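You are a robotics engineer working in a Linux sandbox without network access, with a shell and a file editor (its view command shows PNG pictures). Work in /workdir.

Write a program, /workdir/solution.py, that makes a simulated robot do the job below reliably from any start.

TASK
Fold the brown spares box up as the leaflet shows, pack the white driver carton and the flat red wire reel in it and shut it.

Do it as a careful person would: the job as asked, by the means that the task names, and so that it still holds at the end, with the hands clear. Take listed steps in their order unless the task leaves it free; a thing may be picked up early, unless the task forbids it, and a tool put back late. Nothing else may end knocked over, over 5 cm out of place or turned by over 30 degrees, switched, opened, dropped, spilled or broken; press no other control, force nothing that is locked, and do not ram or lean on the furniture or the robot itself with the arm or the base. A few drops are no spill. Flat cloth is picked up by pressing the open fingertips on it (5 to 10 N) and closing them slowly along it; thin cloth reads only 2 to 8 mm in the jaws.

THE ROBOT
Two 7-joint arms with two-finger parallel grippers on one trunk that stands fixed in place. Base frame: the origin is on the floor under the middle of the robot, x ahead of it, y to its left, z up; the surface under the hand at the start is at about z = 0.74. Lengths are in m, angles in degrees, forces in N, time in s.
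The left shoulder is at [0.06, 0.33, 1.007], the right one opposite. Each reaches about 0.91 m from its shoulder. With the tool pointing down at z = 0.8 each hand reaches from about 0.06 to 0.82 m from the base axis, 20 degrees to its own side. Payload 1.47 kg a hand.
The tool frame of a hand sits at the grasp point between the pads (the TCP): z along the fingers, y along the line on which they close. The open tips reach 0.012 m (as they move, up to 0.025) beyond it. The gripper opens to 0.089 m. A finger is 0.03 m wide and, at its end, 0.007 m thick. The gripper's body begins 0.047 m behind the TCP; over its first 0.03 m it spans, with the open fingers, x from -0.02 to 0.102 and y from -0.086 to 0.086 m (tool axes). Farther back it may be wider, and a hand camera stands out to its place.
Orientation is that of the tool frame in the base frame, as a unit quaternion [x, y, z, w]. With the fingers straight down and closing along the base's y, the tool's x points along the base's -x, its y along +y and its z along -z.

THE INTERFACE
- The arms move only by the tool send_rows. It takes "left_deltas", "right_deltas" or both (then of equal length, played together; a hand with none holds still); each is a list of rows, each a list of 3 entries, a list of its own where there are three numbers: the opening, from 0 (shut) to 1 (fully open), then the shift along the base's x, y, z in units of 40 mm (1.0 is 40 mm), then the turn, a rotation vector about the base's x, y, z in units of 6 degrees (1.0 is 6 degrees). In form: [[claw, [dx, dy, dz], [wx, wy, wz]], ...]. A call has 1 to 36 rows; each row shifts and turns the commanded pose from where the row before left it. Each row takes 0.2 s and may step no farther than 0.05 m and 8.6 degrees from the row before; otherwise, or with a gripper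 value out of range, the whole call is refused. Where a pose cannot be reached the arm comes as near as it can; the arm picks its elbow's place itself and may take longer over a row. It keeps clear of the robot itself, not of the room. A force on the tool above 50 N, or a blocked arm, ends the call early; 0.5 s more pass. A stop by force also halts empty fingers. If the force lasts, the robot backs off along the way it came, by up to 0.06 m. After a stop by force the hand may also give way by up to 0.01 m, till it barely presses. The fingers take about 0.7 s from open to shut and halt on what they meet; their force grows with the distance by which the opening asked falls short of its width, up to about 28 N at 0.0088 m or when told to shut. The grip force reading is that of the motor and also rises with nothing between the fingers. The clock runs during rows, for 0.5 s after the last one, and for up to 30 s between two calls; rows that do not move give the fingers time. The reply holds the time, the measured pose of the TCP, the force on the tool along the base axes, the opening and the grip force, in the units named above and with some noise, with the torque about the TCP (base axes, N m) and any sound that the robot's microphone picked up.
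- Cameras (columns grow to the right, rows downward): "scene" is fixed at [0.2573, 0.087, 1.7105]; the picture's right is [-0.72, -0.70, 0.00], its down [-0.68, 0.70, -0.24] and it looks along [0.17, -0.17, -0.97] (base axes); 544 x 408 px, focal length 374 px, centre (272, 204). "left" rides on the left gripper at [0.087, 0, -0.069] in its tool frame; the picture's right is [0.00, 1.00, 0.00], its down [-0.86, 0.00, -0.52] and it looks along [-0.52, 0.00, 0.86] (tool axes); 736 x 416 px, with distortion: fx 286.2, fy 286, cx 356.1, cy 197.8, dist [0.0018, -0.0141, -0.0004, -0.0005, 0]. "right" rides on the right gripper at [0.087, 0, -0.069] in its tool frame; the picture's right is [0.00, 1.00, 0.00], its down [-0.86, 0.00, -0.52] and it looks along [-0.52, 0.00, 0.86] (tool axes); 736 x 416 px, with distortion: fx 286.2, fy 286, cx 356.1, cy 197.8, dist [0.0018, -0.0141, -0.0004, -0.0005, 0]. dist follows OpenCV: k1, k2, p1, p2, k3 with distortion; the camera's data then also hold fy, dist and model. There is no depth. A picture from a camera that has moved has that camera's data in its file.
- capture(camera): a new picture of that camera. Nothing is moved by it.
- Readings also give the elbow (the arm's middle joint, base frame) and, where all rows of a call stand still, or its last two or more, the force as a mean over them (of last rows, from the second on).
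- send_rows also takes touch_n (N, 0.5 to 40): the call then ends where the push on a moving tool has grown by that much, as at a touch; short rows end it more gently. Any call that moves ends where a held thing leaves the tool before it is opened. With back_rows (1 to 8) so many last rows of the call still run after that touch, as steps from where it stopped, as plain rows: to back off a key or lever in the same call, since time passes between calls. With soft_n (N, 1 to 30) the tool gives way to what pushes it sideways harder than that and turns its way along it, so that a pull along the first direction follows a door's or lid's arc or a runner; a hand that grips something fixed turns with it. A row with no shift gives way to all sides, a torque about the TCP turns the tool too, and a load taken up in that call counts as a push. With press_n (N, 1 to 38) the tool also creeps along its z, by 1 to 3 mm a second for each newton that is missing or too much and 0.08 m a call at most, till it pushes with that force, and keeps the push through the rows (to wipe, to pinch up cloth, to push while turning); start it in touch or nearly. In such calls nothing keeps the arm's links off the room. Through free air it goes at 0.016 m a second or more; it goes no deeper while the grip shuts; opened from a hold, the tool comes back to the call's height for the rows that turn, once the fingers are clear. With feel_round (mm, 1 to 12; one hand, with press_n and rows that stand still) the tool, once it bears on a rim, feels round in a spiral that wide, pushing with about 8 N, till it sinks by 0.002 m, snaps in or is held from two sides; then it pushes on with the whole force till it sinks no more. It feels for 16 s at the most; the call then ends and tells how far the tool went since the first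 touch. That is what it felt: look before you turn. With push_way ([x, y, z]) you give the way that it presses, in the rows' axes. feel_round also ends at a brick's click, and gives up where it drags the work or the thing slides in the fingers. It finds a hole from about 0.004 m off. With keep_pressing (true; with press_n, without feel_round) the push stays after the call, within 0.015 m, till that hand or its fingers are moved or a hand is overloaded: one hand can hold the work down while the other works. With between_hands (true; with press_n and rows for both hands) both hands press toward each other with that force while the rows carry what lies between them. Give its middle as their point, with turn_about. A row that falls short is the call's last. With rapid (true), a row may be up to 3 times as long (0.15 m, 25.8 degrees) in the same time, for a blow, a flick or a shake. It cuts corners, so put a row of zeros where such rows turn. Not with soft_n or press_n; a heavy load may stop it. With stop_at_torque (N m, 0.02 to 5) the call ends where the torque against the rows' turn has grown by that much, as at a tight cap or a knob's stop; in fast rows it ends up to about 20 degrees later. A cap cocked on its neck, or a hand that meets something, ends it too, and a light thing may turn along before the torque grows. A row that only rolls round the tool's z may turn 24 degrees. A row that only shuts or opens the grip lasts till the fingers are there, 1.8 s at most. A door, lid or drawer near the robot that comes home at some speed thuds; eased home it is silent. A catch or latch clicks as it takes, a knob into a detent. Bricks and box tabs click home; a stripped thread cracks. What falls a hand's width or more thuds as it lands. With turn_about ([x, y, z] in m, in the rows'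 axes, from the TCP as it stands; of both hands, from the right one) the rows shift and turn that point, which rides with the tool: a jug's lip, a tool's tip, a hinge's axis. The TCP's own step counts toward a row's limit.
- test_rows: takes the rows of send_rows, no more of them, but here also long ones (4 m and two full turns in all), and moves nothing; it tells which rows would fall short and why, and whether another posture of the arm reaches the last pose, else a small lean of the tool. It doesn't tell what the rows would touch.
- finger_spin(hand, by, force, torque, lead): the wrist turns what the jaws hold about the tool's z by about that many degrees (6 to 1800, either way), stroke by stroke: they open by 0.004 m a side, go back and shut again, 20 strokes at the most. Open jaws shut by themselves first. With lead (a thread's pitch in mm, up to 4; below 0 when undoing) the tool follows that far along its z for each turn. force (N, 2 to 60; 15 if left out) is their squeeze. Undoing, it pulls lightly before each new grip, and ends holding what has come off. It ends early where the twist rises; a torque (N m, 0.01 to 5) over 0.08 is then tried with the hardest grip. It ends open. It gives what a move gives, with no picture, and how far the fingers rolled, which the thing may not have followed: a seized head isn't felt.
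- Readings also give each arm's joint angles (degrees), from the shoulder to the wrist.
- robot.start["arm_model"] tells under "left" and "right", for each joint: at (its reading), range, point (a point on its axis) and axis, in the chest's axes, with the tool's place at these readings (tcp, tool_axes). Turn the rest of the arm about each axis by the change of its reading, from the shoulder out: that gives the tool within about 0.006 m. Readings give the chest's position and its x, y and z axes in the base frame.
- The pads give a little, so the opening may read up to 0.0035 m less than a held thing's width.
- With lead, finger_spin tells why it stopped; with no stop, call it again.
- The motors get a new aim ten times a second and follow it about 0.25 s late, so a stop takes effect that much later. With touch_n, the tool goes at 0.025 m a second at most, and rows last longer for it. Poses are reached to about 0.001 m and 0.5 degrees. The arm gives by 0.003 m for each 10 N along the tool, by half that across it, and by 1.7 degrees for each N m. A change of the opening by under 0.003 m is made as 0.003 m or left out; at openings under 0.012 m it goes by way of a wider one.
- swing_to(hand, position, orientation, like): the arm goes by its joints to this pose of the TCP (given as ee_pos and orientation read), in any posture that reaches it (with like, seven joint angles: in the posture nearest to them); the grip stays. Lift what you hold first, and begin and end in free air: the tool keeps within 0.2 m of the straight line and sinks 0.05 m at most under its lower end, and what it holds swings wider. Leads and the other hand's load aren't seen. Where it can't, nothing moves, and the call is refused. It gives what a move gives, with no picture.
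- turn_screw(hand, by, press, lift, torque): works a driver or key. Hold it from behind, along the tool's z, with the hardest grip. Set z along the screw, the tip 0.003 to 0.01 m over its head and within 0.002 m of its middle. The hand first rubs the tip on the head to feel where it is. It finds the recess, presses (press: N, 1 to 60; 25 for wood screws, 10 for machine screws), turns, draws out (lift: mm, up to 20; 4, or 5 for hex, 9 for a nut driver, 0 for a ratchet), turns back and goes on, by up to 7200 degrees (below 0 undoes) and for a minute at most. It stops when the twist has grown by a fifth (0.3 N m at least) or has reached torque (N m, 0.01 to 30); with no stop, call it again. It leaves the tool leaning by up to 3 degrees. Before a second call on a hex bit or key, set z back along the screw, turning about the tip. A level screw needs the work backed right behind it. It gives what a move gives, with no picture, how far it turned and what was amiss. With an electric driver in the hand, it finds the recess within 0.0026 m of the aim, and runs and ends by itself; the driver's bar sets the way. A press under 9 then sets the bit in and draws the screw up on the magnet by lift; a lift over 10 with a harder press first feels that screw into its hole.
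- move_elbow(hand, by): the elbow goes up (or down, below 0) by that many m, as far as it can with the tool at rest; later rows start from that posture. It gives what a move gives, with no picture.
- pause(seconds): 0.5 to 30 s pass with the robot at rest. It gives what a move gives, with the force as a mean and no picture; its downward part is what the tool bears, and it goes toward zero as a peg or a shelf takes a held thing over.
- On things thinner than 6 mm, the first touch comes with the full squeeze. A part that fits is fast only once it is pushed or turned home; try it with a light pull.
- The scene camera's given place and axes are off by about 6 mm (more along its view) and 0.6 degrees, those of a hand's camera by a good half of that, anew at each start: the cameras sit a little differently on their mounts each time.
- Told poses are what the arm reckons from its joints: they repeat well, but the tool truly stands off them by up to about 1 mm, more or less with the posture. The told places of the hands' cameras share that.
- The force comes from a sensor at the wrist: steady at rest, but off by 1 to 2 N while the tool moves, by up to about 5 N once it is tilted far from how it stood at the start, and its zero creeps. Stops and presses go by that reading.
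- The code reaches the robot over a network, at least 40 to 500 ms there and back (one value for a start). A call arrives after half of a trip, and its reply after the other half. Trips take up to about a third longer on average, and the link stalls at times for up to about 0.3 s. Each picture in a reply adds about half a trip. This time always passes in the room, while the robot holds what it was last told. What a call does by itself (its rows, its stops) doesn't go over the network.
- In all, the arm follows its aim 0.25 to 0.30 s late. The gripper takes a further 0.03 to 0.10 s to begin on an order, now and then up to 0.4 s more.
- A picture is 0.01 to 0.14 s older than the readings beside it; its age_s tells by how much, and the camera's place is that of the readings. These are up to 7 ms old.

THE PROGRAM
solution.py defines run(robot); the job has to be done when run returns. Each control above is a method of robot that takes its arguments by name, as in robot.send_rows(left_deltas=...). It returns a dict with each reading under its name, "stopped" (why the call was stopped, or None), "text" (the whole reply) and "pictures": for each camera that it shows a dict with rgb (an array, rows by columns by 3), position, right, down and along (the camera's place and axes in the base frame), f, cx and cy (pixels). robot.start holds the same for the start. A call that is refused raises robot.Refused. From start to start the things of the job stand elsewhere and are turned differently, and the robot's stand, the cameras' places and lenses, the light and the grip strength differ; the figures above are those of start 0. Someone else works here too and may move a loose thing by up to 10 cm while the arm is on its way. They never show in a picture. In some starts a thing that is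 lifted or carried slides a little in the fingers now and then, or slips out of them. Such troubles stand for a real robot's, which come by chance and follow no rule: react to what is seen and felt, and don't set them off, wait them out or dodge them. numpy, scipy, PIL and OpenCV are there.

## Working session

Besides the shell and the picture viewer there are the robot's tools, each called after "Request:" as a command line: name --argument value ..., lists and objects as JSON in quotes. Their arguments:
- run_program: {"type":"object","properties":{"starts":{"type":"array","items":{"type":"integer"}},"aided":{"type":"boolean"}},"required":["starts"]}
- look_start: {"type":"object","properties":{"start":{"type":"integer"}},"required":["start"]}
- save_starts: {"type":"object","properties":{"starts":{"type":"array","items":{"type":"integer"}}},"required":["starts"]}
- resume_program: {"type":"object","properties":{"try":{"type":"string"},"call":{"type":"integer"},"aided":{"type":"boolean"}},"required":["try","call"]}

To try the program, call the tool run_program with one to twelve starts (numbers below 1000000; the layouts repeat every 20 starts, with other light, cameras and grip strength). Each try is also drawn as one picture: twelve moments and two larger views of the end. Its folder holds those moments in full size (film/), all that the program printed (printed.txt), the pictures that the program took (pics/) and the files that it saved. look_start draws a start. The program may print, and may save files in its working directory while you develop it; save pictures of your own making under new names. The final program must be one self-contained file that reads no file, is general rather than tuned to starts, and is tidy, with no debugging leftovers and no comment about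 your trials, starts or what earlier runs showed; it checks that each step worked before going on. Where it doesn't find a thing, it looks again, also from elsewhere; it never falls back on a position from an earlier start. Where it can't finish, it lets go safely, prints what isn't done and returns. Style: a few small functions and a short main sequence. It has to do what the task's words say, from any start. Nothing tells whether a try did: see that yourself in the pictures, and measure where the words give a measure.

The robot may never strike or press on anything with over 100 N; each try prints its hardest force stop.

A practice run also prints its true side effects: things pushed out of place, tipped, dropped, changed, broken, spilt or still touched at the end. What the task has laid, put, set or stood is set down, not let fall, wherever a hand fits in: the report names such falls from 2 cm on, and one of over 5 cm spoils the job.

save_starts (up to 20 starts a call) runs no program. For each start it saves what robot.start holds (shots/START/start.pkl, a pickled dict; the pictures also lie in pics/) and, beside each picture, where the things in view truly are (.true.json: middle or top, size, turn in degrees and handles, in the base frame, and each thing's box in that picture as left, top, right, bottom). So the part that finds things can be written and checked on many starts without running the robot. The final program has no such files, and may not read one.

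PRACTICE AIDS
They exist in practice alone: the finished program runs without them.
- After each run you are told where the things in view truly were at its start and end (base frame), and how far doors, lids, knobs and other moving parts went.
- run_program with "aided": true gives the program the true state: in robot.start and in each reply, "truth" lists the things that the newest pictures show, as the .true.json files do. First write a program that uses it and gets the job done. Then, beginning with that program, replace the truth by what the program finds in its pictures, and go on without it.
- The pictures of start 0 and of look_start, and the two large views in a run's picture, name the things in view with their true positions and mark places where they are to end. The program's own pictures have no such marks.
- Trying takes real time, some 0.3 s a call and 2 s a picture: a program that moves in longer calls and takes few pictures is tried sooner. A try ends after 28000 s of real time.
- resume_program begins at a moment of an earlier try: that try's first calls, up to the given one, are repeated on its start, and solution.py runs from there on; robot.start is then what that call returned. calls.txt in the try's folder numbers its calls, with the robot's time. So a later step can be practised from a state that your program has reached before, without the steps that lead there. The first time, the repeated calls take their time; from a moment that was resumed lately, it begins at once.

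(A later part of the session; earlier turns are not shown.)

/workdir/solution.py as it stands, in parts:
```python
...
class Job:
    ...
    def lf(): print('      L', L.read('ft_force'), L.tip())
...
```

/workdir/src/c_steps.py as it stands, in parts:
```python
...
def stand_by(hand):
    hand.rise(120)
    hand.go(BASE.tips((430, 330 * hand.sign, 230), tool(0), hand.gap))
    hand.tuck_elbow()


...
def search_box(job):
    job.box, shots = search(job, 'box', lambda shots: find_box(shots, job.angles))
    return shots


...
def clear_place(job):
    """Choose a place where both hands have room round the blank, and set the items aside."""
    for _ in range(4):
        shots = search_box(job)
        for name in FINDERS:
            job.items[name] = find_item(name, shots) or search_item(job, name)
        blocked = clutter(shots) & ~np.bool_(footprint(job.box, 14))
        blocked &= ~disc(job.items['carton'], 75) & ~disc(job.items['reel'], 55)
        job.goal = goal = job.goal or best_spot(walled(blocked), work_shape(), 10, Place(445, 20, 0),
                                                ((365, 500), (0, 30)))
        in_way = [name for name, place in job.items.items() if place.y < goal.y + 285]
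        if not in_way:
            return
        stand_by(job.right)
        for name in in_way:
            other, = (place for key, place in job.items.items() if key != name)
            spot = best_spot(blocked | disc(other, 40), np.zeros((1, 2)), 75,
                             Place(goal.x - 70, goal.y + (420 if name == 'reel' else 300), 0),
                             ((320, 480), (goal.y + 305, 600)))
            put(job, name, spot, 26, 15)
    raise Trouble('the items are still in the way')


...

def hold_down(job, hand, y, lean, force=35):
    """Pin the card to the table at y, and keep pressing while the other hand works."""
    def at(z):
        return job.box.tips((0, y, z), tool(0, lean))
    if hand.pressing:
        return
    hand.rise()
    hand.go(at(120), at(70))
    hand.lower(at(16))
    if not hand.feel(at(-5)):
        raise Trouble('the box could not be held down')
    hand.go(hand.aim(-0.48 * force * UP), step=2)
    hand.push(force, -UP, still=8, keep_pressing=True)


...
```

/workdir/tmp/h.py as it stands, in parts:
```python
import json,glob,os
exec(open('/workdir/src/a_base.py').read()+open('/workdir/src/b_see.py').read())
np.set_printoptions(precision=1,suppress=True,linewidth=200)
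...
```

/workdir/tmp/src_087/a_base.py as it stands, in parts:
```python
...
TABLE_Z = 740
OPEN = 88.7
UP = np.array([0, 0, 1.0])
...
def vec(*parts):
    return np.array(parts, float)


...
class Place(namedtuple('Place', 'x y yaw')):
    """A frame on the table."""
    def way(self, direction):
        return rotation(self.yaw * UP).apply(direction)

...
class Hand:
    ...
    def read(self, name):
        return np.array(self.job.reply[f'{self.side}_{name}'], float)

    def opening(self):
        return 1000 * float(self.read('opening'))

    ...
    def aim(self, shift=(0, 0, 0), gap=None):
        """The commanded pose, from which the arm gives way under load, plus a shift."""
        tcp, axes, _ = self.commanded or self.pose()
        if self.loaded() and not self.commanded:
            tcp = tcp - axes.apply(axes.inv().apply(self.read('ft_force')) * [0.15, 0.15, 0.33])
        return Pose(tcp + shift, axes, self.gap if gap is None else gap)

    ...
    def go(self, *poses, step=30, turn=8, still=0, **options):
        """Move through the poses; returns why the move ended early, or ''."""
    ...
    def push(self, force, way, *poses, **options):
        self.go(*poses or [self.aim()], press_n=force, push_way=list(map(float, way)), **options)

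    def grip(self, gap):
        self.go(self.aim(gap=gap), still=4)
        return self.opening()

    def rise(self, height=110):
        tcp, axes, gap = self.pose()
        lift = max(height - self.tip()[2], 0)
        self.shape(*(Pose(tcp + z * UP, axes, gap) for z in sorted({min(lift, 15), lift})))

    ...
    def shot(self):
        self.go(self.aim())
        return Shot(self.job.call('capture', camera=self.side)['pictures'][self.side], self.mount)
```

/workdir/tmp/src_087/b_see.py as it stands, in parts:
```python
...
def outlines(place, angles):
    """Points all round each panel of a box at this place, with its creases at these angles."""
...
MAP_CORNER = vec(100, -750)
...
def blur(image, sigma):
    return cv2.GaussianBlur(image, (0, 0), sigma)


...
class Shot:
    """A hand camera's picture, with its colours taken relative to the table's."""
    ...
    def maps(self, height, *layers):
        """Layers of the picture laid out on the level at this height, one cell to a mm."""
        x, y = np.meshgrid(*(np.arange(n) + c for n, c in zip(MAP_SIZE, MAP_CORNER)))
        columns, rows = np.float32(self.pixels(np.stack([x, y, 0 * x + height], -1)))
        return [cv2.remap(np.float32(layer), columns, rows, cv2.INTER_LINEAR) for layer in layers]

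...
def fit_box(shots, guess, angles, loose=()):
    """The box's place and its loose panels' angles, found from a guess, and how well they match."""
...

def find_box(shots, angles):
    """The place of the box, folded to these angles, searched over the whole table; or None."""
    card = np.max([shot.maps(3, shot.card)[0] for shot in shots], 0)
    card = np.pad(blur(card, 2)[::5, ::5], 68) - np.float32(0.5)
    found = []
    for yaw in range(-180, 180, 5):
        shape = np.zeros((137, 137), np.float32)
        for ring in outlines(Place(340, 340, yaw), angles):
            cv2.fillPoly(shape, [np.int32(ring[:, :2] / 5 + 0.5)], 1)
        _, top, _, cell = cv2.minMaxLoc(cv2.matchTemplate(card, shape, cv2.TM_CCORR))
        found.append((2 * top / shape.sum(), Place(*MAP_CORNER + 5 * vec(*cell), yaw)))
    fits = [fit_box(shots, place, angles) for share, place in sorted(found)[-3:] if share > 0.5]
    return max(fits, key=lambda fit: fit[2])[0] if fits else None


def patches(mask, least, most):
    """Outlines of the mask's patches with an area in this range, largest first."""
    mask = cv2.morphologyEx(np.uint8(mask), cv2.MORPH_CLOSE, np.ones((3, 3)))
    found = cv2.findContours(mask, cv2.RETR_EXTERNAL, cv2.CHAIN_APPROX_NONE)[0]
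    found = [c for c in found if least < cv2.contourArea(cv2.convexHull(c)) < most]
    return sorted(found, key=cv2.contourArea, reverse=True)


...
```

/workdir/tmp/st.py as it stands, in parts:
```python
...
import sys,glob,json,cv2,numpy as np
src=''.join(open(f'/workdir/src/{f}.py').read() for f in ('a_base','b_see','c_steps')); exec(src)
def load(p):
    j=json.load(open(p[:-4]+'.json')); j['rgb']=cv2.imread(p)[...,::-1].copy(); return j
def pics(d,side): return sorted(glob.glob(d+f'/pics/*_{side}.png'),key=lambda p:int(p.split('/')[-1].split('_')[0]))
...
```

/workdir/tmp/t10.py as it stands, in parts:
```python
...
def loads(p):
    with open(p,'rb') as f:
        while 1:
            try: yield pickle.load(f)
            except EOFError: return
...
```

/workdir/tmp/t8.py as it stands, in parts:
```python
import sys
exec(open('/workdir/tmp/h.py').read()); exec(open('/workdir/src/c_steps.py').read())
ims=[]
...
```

Request:
resume_program --try "085_start5294" --call 127

```text
start 5294: the program ran to its end; ended at 199 s after 5 calls; force stops 0; side effects: spares box is still touched; picture: runs/101_start5294/film.png
truly, at the start (base frame, m): brown spares box middle [0.413, -0.205, 0.741], turned 162.0 degrees; white driver carton middle [0.363, 0.183, 0.748], turned -96.0 degrees; brown spares box inside top [0.412, -0.207, 0.743], turned 162.0 degrees; flat red wire reel middle [0.469, 0.17, 0.748], turned -57.0 degrees; brown spares box inner wall middle [0.463, -0.047, 0.741], turned to -0.0 degrees (shut 90.0, open 0.0); brown spares box back wall middle [0.381, -0.304, 0.741], turned to -0.0 degrees (shut 90.0, open 0.0); brown spares box wall top middle [0.454, -0.076, 0.741], turned to -0.0 degrees (shut 90.0, open 0.0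); brown spares box right side middle [0.299, -0.169, 0.741], turned to -0.0 degrees (shut 90.0, open 0.0); brown spares box right back ear middle [0.268, -0.267, 0.741], turned to 0.0 degrees (shut 90.0, open 0.0); brown spares box front wall middle [0.444, -0.106, 0.741], turned to -0.0 degrees (shut 90.0, open 0.0); brown spares box left side middle [0.526, -0.241, 0.741], turned to -0.0 degrees (shut 90.0, open 0.0); brown spares box right front ear middle [0.33, -0.071, 0.741], turned to -0.0 degrees (shut 90.0, open 0.0); brown spares box left back ear middle [0.495, -0.339, 0.741], turned to 0.0 degrees (shut 90.0, open 0.0); brown spares box lid middle [0.351, -0.399, 0.741], turned to 0.0 degrees (shut 90.0, open 0.0); blue workshop t-shirt middle [0.578, 0.358, 0.784], its own corners (two of the hem, then the upper outer ends) [[0.672, 0.366, 0.744], [0.568, 0.339, 0.742], [0.658, 0.487, 0.752], [0.647, 0.298, 0.741]], the middle of its top edge [0.467, 0.39, 0.744], 12% lying open; brown spares box right lid wing middle [0.247, -0.369, 0.741], turned to 0.0 degrees (shut 90.0, open 0.0)
truly, at the end (base frame, m): brown spares box middle [0.421, -0.211, 0.741], turned 163.0 degrees; white driver carton middle [0.325, 0.333, 0.748], turned 179.0 degrees; brown spares box inside top [0.421, -0.213, 0.743], turned 163.0 degrees; flat red wire reel middle [0.324, 0.45, 0.748], turned -48.0 degrees; brown spares box front wall middle [0.452, -0.112, 0.741], turned to 0.0 degrees (shut 90.0, open 0.0); brown spares box wall top middle [0.461, -0.082, 0.742], turned to -0.0 degrees (shut 90.0, open 0.0); brown spares box right side middle [0.308, -0.176, 0.748], turned to 13.6 degrees (shut 90.0, open 0.0); brown spares box inner wall middle [0.47, -0.053, 0.742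], turned to -0.0 degrees (shut 90.0, open 0.0); brown spares box right front ear middle [0.339, -0.078, 0.748], turned to 0.1 degrees (shut 90.0, open 0.0); brown spares box left front ear middle [0.565, -0.148, 0.742], turned to 0.0 degrees (shut 90.0, open 0.0); brown spares box right back ear middle [0.278, -0.274, 0.748], turned to 0.0 degrees (shut 90.0, open 0.0); brown spares box left side middle [0.535, -0.246, 0.742], turned to 0.0 degrees (shut 90.0, open 0.0); brown spares box back wall middle [0.391, -0.311, 0.741], turned to 0.0 degrees (shut 90.0, open 0.0); brown spares box left back ear middle [0.505, -0.344, 0.742], turned to -0.0 degrees (shut 90.0, open 0.0); brown spares box right lid wing middle [0.257, -0.377, 0.742], turned to 0.0 degrees (shut 90.0, open 0.0); box leaflet middle [0.692, -0.173, 0.873], turned -85.0 degrees
truly, parts that move: brown spares box inner wall turns from 90 (shut) to 0 (open) degrees: -0 at the start, -0 to -0 on the way, -0 at the end; brown spares box back wall turns from 90 (shut) to 0 (open) degrees: -0 at the start, -0 to -0 on the way, 0 at the end; brown spares box wall top turns from 90 (shut) to 0 (open) degrees: -0 at the start, -0 to -0 on the way, -0 at the end; brown spares box right side turns from 90 (shut) to 0 (open) degrees: -0 at the start, -0 to 13.6 on the way, 13.6 at the end; brown spares box right back ear turns from 90 (shut) to 0 (open) degrees: 0 at the start, 0 to 0 on the way, 0 at the end; brown spares box front wall turns from 90 (shut) to 0 (open) degrees: -0 at the start, -0 to -0 on the way, 0 at the end; brown spares box left side turns from 90 (shut) to 0 (open) degrees: -0 at the start, -0 to -0 on the way, 0 at the end; brown spares box right front ear turns from 90 (shut) to 0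 (open) degrees: -0 at the start, -0 to 0.1 on the way, 0.1 at the end
```

```bash
cd /workdir && ./lf 101 30 200; (cat tmp/e3.txt; cat <<'E'
R.push(14, inward, R.aim(sag), step=0.3, still=5); lf()
E
) | ./ex 085_start5294 2 127
```

```text
== runs/101_start5294
L [-6.6  8.  34.3] [ 435.3 -150.1    3.6]
128 push<exp r [ 268.8 -143. 0.5] F[-7.9 1. 0.2] g0.0 X-395
L [-4.7  6.7 33.9] [ 436.9 -151.2    3.8]
129 push<exp r [ 271.6 -145.2 0.5] F[-11.9 1.5 0.2] g0.0 X-395
L [-1.9  4.7 35. ] [ 439.4 -152.4    3.8]
130 exp
131 push<exp r [ 298. -151.3 44.7] F[-0.9 0.4 0.1] g0.0 X-421
L [-0.4  3.2 33.8] [ 440.6 -152.8    3.9]
132 exp
The box is folded, packed and shut.
085_start5294 call 127
```

Request:
resume_program --try "085_start5294" --call 127

```text
start 5294: the program ran to its end; ended at 194 s after 1 calls; force stops 0; side effects: spares box is still touched; spares box right side is still touched; picture: runs/102_start5294/film.png
truly, at the start (base frame, m): brown spares box middle [0.413, -0.205, 0.741], turned 162.0 degrees; white driver carton middle [0.363, 0.183, 0.748], turned -96.0 degrees; brown spares box inside top [0.412, -0.207, 0.743], turned 162.0 degrees; flat red wire reel middle [0.469, 0.17, 0.748], turned -57.0 degrees; brown spares box inner wall middle [0.463, -0.047, 0.741], turned to -0.0 degrees (shut 90.0, open 0.0); brown spares box back wall middle [0.381, -0.304, 0.741], turned to -0.0 degrees (shut 90.0, open 0.0); brown spares box wall top middle [0.454, -0.076, 0.741], turned to -0.0 degrees (shut 90.0, open 0.0); brown spares box right side middle [0.299, -0.169, 0.741], turned to -0.0 degrees (shut 90.0, open 0.0); brown spares box right back ear middle [0.268, -0.267, 0.741], turned to 0.0 degrees (shut 90.0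, open 0.0); brown spares box front wall middle [0.444, -0.106, 0.741], turned to -0.0 degrees (shut 90.0, open 0.0); brown spares box left side middle [0.526, -0.241, 0.741], turned to -0.0 degrees (shut 90.0, open 0.0); brown spares box right front ear middle [0.33, -0.071, 0.741], turned to -0.0 degrees (shut 90.0, open 0.0); brown spares box left back ear middle [0.495, -0.339, 0.741], turned to 0.0 degrees (shut 90.0, open 0.0); brown spares box lid middle [0.351, -0.399, 0.741], turned to 0.0 degrees (shut 90.0, open 0.0); blue workshop t-shirt middle [0.578, 0.358, 0.784], its own corners (two of the hem, then the upper outer ends) [[0.672, 0.366, 0.744], [0.568, 0.339, 0.742], [0.658, 0.487, 0.752], [0.647, 0.298, 0.741]], the middle of its top edge [0.467, 0.39, 0.744], 12% lying open; brown spares box right lid wing middle [0.247, -0.369, 0.741], turned to 0.0 degrees (shut 90.0, open 0.0)
truly, at the end (base frame, m): brown spares box middle [0.42, -0.211, 0.741], turned 163.0 degrees; white driver carton middle [0.325, 0.333, 0.748], turned 179.0 degrees; brown spares box inside top [0.42, -0.212, 0.743], turned 163.0 degrees; flat red wire reel middle [0.324, 0.45, 0.748], turned -48.0 degrees; brown spares box front wall middle [0.452, -0.111, 0.741], turned to 0.0 degrees (shut 90.0, open 0.0); brown spares box right side middle [0.307, -0.175, 0.742], turned to 0.1 degrees (shut 90.0, open 0.0); brown spares box wall top middle [0.461, -0.082, 0.742], turned to -0.0 degrees (shut 90.0, open 0.0); brown spares box inner wall middle [0.47, -0.053, 0.742], turned to -0.0 degrees (shut 90.0, open 0.0); brown spares box right front ear middle [0.337, -0.077, 0.742], turned to 0.1 degrees (shut 90.0, open 0.0); brown spares box left front ear middle [0.565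, -0.148, 0.742], turned to 0.0 degrees (shut 90.0, open 0.0); brown spares box right back ear middle [0.276, -0.273, 0.742], turned to 0.0 degrees (shut 90.0, open 0.0); brown spares box left side middle [0.534, -0.246, 0.742], turned to 0.0 degrees (shut 90.0, open 0.0); brown spares box back wall middle [0.389, -0.31, 0.741], turned to -0.0 degrees (shut 90.0, open 0.0); brown spares box left back ear middle [0.504, -0.344, 0.742], turned to -0.0 degrees (shut 90.0, open 0.0); brown spares box right lid wing middle [0.256, -0.376, 0.742], turned to 0.0 degrees (shut 90.0, open 0.0); box leaflet middle [0.692, -0.173, 0.873], turned -85.0 degrees
truly, parts that move: brown spares box inner wall turns from 90 (shut) to 0 (open) degrees: -0 at the start, -0 to -0 on the way, -0 at the end; brown spares box back wall turns from 90 (shut) to 0 (open) degrees: -0 at the start, -0 to -0 on the way, -0 at the end; brown spares box wall top turns from 90 (shut) to 0 (open) degrees: -0 at the start, -0 to -0 on the way, -0 at the end; brown spares box right side turns from 90 (shut) to 0 (open) degrees: -0 at the start, -0 to 0.1 on the way, 0.1 at the end; brown spares box right back ear turns from 90 (shut) to 0 (open) degrees: 0 at the start, 0 to 0 on the way, 0 at the end; brown spares box front wall turns from 90 (shut) to 0 (open) degrees: -0 at the start, -0 to -0 on the way, 0 at the end; brown spares box left side turns from 90 (shut) to 0 (open) degrees: -0 at the start, -0 to -0 on the way, 0 at the end; brown spares box right front ear turns from 90 (shut) to 0 (open) degrees: -0 at the start, -0 to 0.1 on the way, 0.1 at the end
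```

```bash
cd /workdir && ./lf 102 30 200 | grep -v File
```

```text
== runs/102_start5294
L [-6.6  8.  34.3] [ 435.3 -150.1    3.6]
128 push<exp r [ 271.8 -145.2 0.4] F[-11.6 1.8 0.2] g0.0 X-395
L [-1.5  4.2 34.5] [ 439.8 -152.2    3.8]
The box is folded, packed and shut.
```

```bash
cd /workdir && cp -r src tmp/src_098 && python3 - <<'E'
p='src/c_steps.py'; s=open(p).read()
s=s.replace('''def hold_down(job, hand, y, lean, force=35):
    """Pin the card to the table at y, and keep pressing while the other hand works."""
''','''def hold_down(job, hand, y, lean, force=35, brace=0):
    """Pin the card to the table at y, braced along x, and keep pressing while the other hand works."""
''')
s=s.replace('''    hand.go(hand.aim(-0.48 * force * UP), step=2)
''','''    hand.go(hand.aim(job.box.way([brace, 0, -0.48 * force])), step=2)
''')
s=s.replace('''    stand_by(job.right)
    hold_down(job, job.left, 62, 30)
''','''    stand_by(job.right)
    hold_down(job, job.left, 62, 30, brace=-8)
''')
open(p,'w').write(s)
E
./bd 085_start5294 2 2
```

```text
085_start5294 call 107
```

Request:
resume_program --try "085_start5294" --call 107 --aided true

```text
start 5294: the program ran to its end; ended at 245 s after 40 calls; force stops 0; side effects: none; picture: runs/103_start5294/film.png
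truly, at the start (base frame, m): brown spares box middle [0.413, -0.205, 0.741], turned 162.0 degrees; white driver carton middle [0.363, 0.183, 0.748], turned -96.0 degrees; brown spares box inside top [0.412, -0.207, 0.743], turned 162.0 degrees; flat red wire reel middle [0.469, 0.17, 0.748], turned -57.0 degrees; brown spares box inner wall middle [0.463, -0.047, 0.741], turned to -0.0 degrees (shut 90.0, open 0.0); brown spares box back wall middle [0.381, -0.304, 0.741], turned to -0.0 degrees (shut 90.0, open 0.0); brown spares box wall top middle [0.454, -0.076, 0.741], turned to -0.0 degrees (shut 90.0, open 0.0); brown spares box right side middle [0.299, -0.169, 0.741], turned to -0.0 degrees (shut 90.0, open 0.0); brown spares box right back ear middle [0.268, -0.267, 0.741], turned to 0.0 degrees (shut 90.0, open 0.0); brown spares box front wall middle [0.444, -0.106, 0.741], turned to -0.0 degrees (shut 90.0, open 0.0); brown spares box left side middle [0.526, -0.241, 0.741], turned to -0.0 degrees (shut 90.0, open 0.0); brown spares box right front ear middle [0.33, -0.071, 0.741], turned to -0.0 degrees (shut 90.0, open 0.0); brown spares box left back ear middle [0.495, -0.339, 0.741], turned to 0.0 degrees (shut 90.0, open 0.0); brown spares box lid middle [0.351, -0.399, 0.741], turned to 0.0 degrees (shut 90.0, open 0.0); blue workshop t-shirt middle [0.578, 0.358, 0.784], its own corners (two of the hem, then the upper outer ends) [[0.672, 0.366, 0.744], [0.568, 0.339, 0.742], [0.658, 0.487, 0.752], [0.647, 0.298, 0.741]], the middle of its top edge [0.467, 0.39, 0.744], 12% lying open; brown spares box right lid wing middle [0.247, -0.369, 0.741], turned to 0.0 degrees (shut 90.0, open 0.0)
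truly, at the end (base frame, m): brown spares box middle [0.409, -0.202, 0.741], turned 164.0 degrees; white driver carton middle [0.325, 0.333, 0.748], turned 179.0 degrees; brown spares box inside top [0.409, -0.204, 0.743], turned 164.0 degrees; flat red wire reel middle [0.324, 0.45, 0.748], turned -48.0 degrees; brown spares box right side middle [0.318, -0.176, 0.769], turned to 82.2 degrees (shut 90.0, open 0.0); brown spares box right front ear middle [0.346, -0.077, 0.769], turned to -0.9 degrees (shut 90.0, open 0.0); brown spares box front wall middle [0.438, -0.102, 0.742], turned to 0.1 degrees (shut 90.0, open 0.0); brown spares box wall top middle [0.447, -0.072, 0.742], turned to -0.0 degrees (shut 90.0, open 0.0); brown spares box inner wall middle [0.455, -0.043, 0.742], turned to -0.0 degrees (shut 90.0, open 0.0); brown spares box right back ear middle [0.289, -0.274, 0.769], turned to -0.9 degrees (shut 90.0, open 0.0); brown spares box left front ear middle [0.552, -0.137, 0.742], turned to 0.1 degrees (shut 90.0, open 0.0); brown spares box left side middle [0.524, -0.235, 0.742], turned to 0.0 degrees (shut 90.0, open 0.0); brown spares box back wall middle [0.38, -0.302, 0.741], turned to -0.0 degrees (shut 90.0, open 0.0); box leaflet middle [0.692, -0.173, 0.873], turned -85.0 degrees; brown spares box left back ear middle [0.495, -0.334, 0.742], turned to 0.0 degrees (shut 90.0, open 0.0); brown spares box right lid wing middle [0.248, -0.371, 0.742], turned to 0.0 degrees (shut 90.0, open 0.0)
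truly, parts that move: brown spares box inner wall turns from 90 (shut) to 0 (open) degrees: -0 at the start, -0 to -0 on the way, -0 at the end; brown spares box back wall turns from 90 (shut) to 0 (open) degrees: -0 at the start, -0 to -0 on the way, -0 at the end; brown spares box wall top turns from 90 (shut) to 0 (open) degrees: -0 at the start, -0 to -0 on the way, -0 at the end; brown spares box right side turns from 90 (shut) to 0 (open) degrees: -0 at the start, -0 to 138.5 on the way, 82.2 at the end; brown spares box right back ear turns from 90 (shut) to 0 (open) degrees: 0 at the start, -7.8 to 0 on the way, -0.9 at the end; brown spares box front wall turns from 90 (shut) to 0 (open) degrees: -0 at the start, -0 to 0.1 on the way, 0.1 at the end; brown spares box left side turns from 90 (shut) to 0 (open) degrees: -0 at the start, -0 to -0 on the way, 0 at the end; brown spares box right front ear turns from 90 (shut) to 0 (open) degrees: -0 at the start, -7.8 to -0 on the way, -0.9 at the end
```

```bash
cd /workdir && ./lf 103 60 130 | grep -E "hold_down|pry|TRUE|bend|Trouble"; ./bd 085_start5378 2 2
```

```text
111 rise<hold_down l [440. 180. 310.2] F[0.9 0.2 0.9] g0.0
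112 hold_down<fold_near_side l [ 432.8 -146.4 70.3] F[-0.3 0.7 -0.1] g0.0
114 feel<hold_down l [ 432.7 -146.5 5.6] F[0. 1. 0.8] g0.0 STOP touch
115 hold_down<fold_near_side l [ 432. -146.3 4.3] F[ 2.3 3.5 22. ] g0.0
116 push<hold_down l [ 432.1 -146.4 3.9] F[-2.2 8.7 34.8] g0.0
121 shot<look TRUE box(413,-206,-18.0)
123 pry<fold_panel r [-168.2 19.6 25.3] F[-0.8 -0.1 0.2] g0.0 X-411
125 feel<pry r [-166.9 19.8 0.4] F[-0.5 -0.3 0.3] g0.0 X-392 STOP touch
126 pry<fold_panel r [-160.5 19.7 0.8] F[-0.7 -0.4 0.2] g0.0 X-393 STOP touch
127 pry<fold_panel r [-160. 19.3 0.2] F[-4.9 0.9 0.3] g0.0 X-393
128 push<pry r [-158.4 17.6 0.3] F[-13.7 -0.3 2.6] g0.0 X-394
129 push<pry r [-137.3 17.4 43.1] F[-9.3 -3.4 4.9] g0.0 X-420
130 pry<fold_panel r [-167.7 21.3 35.5] F[-0.9 -0.4 0. ] g0.0 X-417
* pry True
131 bend<fold_panel r [-169.3 20. 16.9] F[-0.9 -0.1 0.4] g0.0 X-403
132 bend<fold_panel r [-167.2 21. 3.8] F[-0.6 -0.2 0.1] g0.0 X-393
133 bend<fold_panel r [-75. 20.3 33.4] F[-2.1 -1. 3.1] g0.0 X-411
134 push<bend r [-71.6 20. 30.4] F[-4.8 0.2 5.5] g0.0 X-409
135 bend<fold_panel
136 bend<fold_panel r [-138.2 18.9 110.9] F[-0.6 -0.3 0.3] g0.0 X-451
141 shot<look TRUE ns=82 box(416,-209,-17.0)
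085_start5378 call 109
```

```bash
cd /workdir && cat > tmp/e4.txt <<'E'
for hand in (R, L):
    hand.grip(min(hand.opening() + 20, OPEN) if hand.opening() > 1 else 0); hand.rise(200)
print('BEFORE', job.box, job.angles)
search_box(job); print('FOUND', job.box)
E
./ex 087_start6063 14 493 < tmp/e4.txt
```

```text
087_start6063 call 493
```

Request:
resume_program --try "087_start6063" --call 493 --aided true

```text
start 6063: the program ran to its end; ended at 1000 s after 16 calls; force stops 0; side effects: none; picture: runs/104_start6063/film.png
truly, at the start (base frame, m): brown spares box middle [0.41, -0.131, 0.741], turned -179.0 degrees; white driver carton middle [0.314, 0.166, 0.748], turned 118.0 degrees; brown spares box inside top [0.41, -0.133, 0.743], turned -179.0 degrees; flat red wire reel middle [0.443, 0.146, 0.748], turned -95.0 degrees; blue workshop t-shirt middle [0.578, 0.358, 0.784], its own corners (two of the hem, then the upper outer ends) [[0.672, 0.366, 0.744], [0.568, 0.339, 0.742], [0.658, 0.487, 0.752], [0.647, 0.298, 0.741]], the middle of its top edge [0.467, 0.39, 0.744], 12% lying open; brown spares box back wall middle [0.412, -0.236, 0.741], turned to -0.0 degrees (shut 90.0, open 0.0); brown spares box inner wall middle [0.407, 0.034, 0.741], turned to -0.0 degrees (shut 90.0, open 0.0); box leaflet middle [0.669, -0.206, 0.873], turned -87.0 degrees; brown spares box left back ear middle [0.531, -0.231, 0.741], turned to 0.0 degrees (shut 90.0, open 0.0); brown spares box left side middle [0.529, -0.129, 0.741], turned to -0.0 degrees (shut 90.0, open 0.0); brown spares box wall top middle [0.407, 0.004, 0.741], turned to -0.0 degrees (shut 90.0, open 0.0); brown spares box right back ear middle [0.293, -0.236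, 0.741], turned to 0.0 degrees (shut 90.0, open 0.0); brown spares box right side middle [0.291, -0.134, 0.741], turned to -0.0 degrees (shut 90.0, open 0.0); brown spares box lid middle [0.414, -0.335, 0.741], turned to 0.0 degrees (shut 90.0, open 0.0); brown spares box front wall middle [0.408, -0.027, 0.741], turned to -0.0 degrees (shut 90.0, open 0.0); brown spares box left lid wing middle [0.522, -0.336, 0.741], turned to 0.0 degrees (shut 90.0, open 0.0)
truly, at the end (base frame, m): brown spares box middle [0.395, 0.109, 0.741], turned -180.0 degrees; white driver carton middle [0.36, 0.109, 0.751], turned 180.0 degrees; brown spares box inside top [0.395, 0.108, 0.743], turned -180.0 degrees; flat red wire reel middle [0.438, 0.108, 0.751], turned -85.0 degrees; brown spares box lid flap middle [0.396, -0.141, 0.86], turned to 59.7 degrees (shut 90.0, open 0.0); brown spares box left lid wing middle [0.484, -0.071, 0.823], turned to 85.9 degrees (shut 90.0, open 0.0); brown spares box wall top middle [0.395, 0.183, 0.797], turned to 89.6 degrees (shut 90.0, open 0.0); brown spares box lid middle [0.396, -0.078, 0.803], turned to -0.2 degrees (shut 90.0, open 0.0); brown spares box right lid wing middle [0.307, -0.071, 0.823], turned to 83.9 degrees (shut 90.0, open 0.0); brown spares box left front ear middle [0.458, 0.183, 0.769], turned to 89.6 degrees (shut 90.0, open 0.0); brown spares box inner wall middle [0.395, 0.179, 0.769], turned to 89.7 degrees (shut 90.0, open 0.0); brown spares box front wall middle [0.395, 0.186, 0.769], turned to 89.5 degrees (shut 90.0, open 0.0); brown spares box left side middle [0.487, 0.11, 0.769], turned to 89.2 degrees (shut 90.0, open 0.0); brown spares box right front ear middle [0.333, 0.183, 0.769], turned to 89.6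 degrees (shut 90.0, open 0.0); brown spares box right side middle [0.303, 0.109, 0.769], turned to 89.2 degrees (shut 90.0, open 0.0); brown spares box left back ear middle [0.458, 0.033, 0.769], turned to 83.5 degrees (shut 90.0, open 0.0)
truly, parts that move: brown spares box back wall turns from 90 (shut) to 0 (open) degrees: -0 at the start, -0.1 to 84.5 on the way, 29 at the end; brown spares box inner wall turns from 90 (shut) to 0 (open) degrees: -0 at the start, -8.2 to 108.4 on the way, 89.7 at the end; brown spares box left back ear turns from 90 (shut) to 0 (open) degrees: 0 at the start, -14 to 160.5 on the way, 83.5 at the end; brown spares box left side turns from 90 (shut) to 0 (open) degrees: -0 at the start, -0 to 141.5 on the way, 89.2 at the end; brown spares box wall top turns from 90 (shut) to 0 (open) degrees: -0 at the start, -0 to 113.1 on the way, 89.6 at the end; brown spares box right back ear turns from 90 (shut) to 0 (open) degrees: 0 at the start, -6.4 to 163.4 on the way, 85.3 at the end; brown spares box right side turns from 90 (shut) to 0 (open) degrees: -0 at the start, -0 to 137.8 on the way, 89.2 at the end; brown spares box lid turns from 90 (shut) to 0 (open) degrees: 0 at the start, -0.4 to 5.7 on the way, -0.2 at the end
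```

```bash
cd /workdir && ./lf 104 30 160 | grep -E "TRUE|fit_box|FOUND|Trouble"; grep -o "^#STEP [0-9]* [a-z_]* [0-9]*" runs/085_start5294/printed.txt | awk '{printf "%s:%s ", $2,$4}'; for d in runs/079_start5294 runs/080_start5294 runs/080_start5378 runs/0*_start5168; do [ -d $d ] && echo $d && cat $d/printed.txt | head -8; done
```

```text
507 shot<survey TRUE fbe=84 fw=86 fl=60 nw=84 box(395,109,0.0) carton(360,109,0.0) e reel(438,108,95.0)
509 shot<survey TRUE fbe=84 fw=86 fl=60 nw=84 box(395,109,0.0) carton(360,109,0.0) e reel(438,108,95.0)
* fit_box (396.4,1.0,0.4) 595 
* fit_box (391.4,-1.3,-4.8) 331 
* fit_box (382.2,-163.1,175.4) 323 
FOUND Place(x=np.float64(396.3628529589633), y=np.float64(1.0450853547332595), yaw=np.float64(0.4265313239640707))
0:0 1:41 2:107 2:147 3:181 4:199 5:232 6:249 7:281 8:319 9:342 10:383 11:402 12:488 13:502 14:540 runs/080_start5294
Trouble: the box is not where it was.
Trouble: the left arm cannot reach its place.
Trouble: the left arm cannot reach its place.
Trouble: the lid does not stay shut.
Not done: shut lid
runs/080_start5378
Trouble: the right arm ran into something.
The right hand could not be lifted clear.
Trouble: the right arm ran into something.
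Trouble: the right arm ran into something.
Trouble: the right arm ran into something.
Not done: fold back wall, fold wings, right box, pack, shut lid
runs/079_start5168
Trouble: the box is not where it was.
The box is folded, packed and shut.
```

```bash
cd /workdir && python3 - <<'E'
p='src/b_see.py'; s=open(p).read()
a=s.index('def find_box('); b=s.index('def patches(')
s=s[:a]+'''def shadows(shots, rings):
    """Where raised outlines appear on the table, as seen by each of the cameras."""
    eyes = [1000 * np.array(shot.picture['position']) - TABLE_Z * UP for shot in shots]
    return np.vstack([eye + (rings - eye) * eye[2] / (eye[2] - rings[..., 2:]) for eye in eyes])


def find_box(shots, angles, last=None):
    """The place of the box, folded to these angles, searched over the whole table; or None."""
    card = np.max([shot.maps(0, shot.card)[0] for shot in shots], 0)
    card = np.pad(blur(card, 2)[::5, ::5], 90) - np.float32(0.5)
    middle, found = last or Place(450, 0, 0), []
    for yaw in range(-180, 180, 5):
        shape = np.zeros((181, 181), np.float32)
        for ring in shadows(shots, outlines(middle._replace(yaw=yaw), angles)):
            cv2.fillPoly(shape, [np.int32((ring[:, :2] - middle[:2]) / 5 + 90.5)], 1)
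        _, top, _, cell = cv2.minMaxLoc(cv2.matchTemplate(card, shape, cv2.TM_CCORR))
        found.append((2 * top / shape.sum(), Place(*MAP_CORNER + 5 * vec(*cell), yaw)))
    guesses = [place for share, place in sorted(found)[-3:] if share > 0.4]
    fits = [fit_box(shots, place, angles) for place in guesses + [last] * bool(guesses and last)]
    return max(fits, key=lambda fit: fit[2])[0] if fits else None


'''+s[b:]
open(p,'w').write(s)
for f in ('b_see','c_steps'):
    p=f'src/{f}.py'; s=open(p).read()
    s=s.replace("lambda shots: find_box(shots, job.angles))","lambda shots: find_box(shots, job.angles, job.box))")
    open(p,'w').write(s)
E
grep -n "find_box(" src/*.py; cat > tmp/fb.py <<'E'
import sys,time; sys.argv=['x']; exec(open('/workdir/tmp/st.py').read().split("if __name__")[0])
st=json.loads([l for l in open('/workdir/runs/087_start6063/printed.txt') if l.startswith('#STEP')][0].split(' ',4)[4])
d='/workdir/runs/104_start6063'
shots=[Shot(load(pics(d,s)[-1]),np.array(m)) for s,m in zip(('left','right'),st['mounts'])]
for dx,dy in ((0,0),(0,100),(0,-100),(100,0),(-70,70)):
    t=time.process_time(); print(dx,dy,np.round(find_box(shots,st['angles'],Place(395+dx,109+dy,0)),1),round(time.process_time()-t,1))
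E
python3 tmp/fb.py
```

```text
src/b_see.py:197:def find_box(shots, angles, last=None):
src/c_steps.py:58:    job.box, shots = search(job, 'box', lambda shots: find_box(shots, job.angles, job.box))
src/c_steps.py:163:        job.box = fit_mount(shots, find_box(shots, {}) or job.box)
0 0 [ 3.964e+02  1.094e+02 -3.000e-01] 2.4
0 100 [396.6 108.9  -0.4] 4.1
0 -100 [ 3.963e+02  1.092e+02 -3.000e-01] 3.4
100 0 [ 3.958e+02  1.090e+02 -3.000e-01] 4.6
-70 70 [ 3.961e+02  1.090e+02 -3.000e-01] 5.1
```

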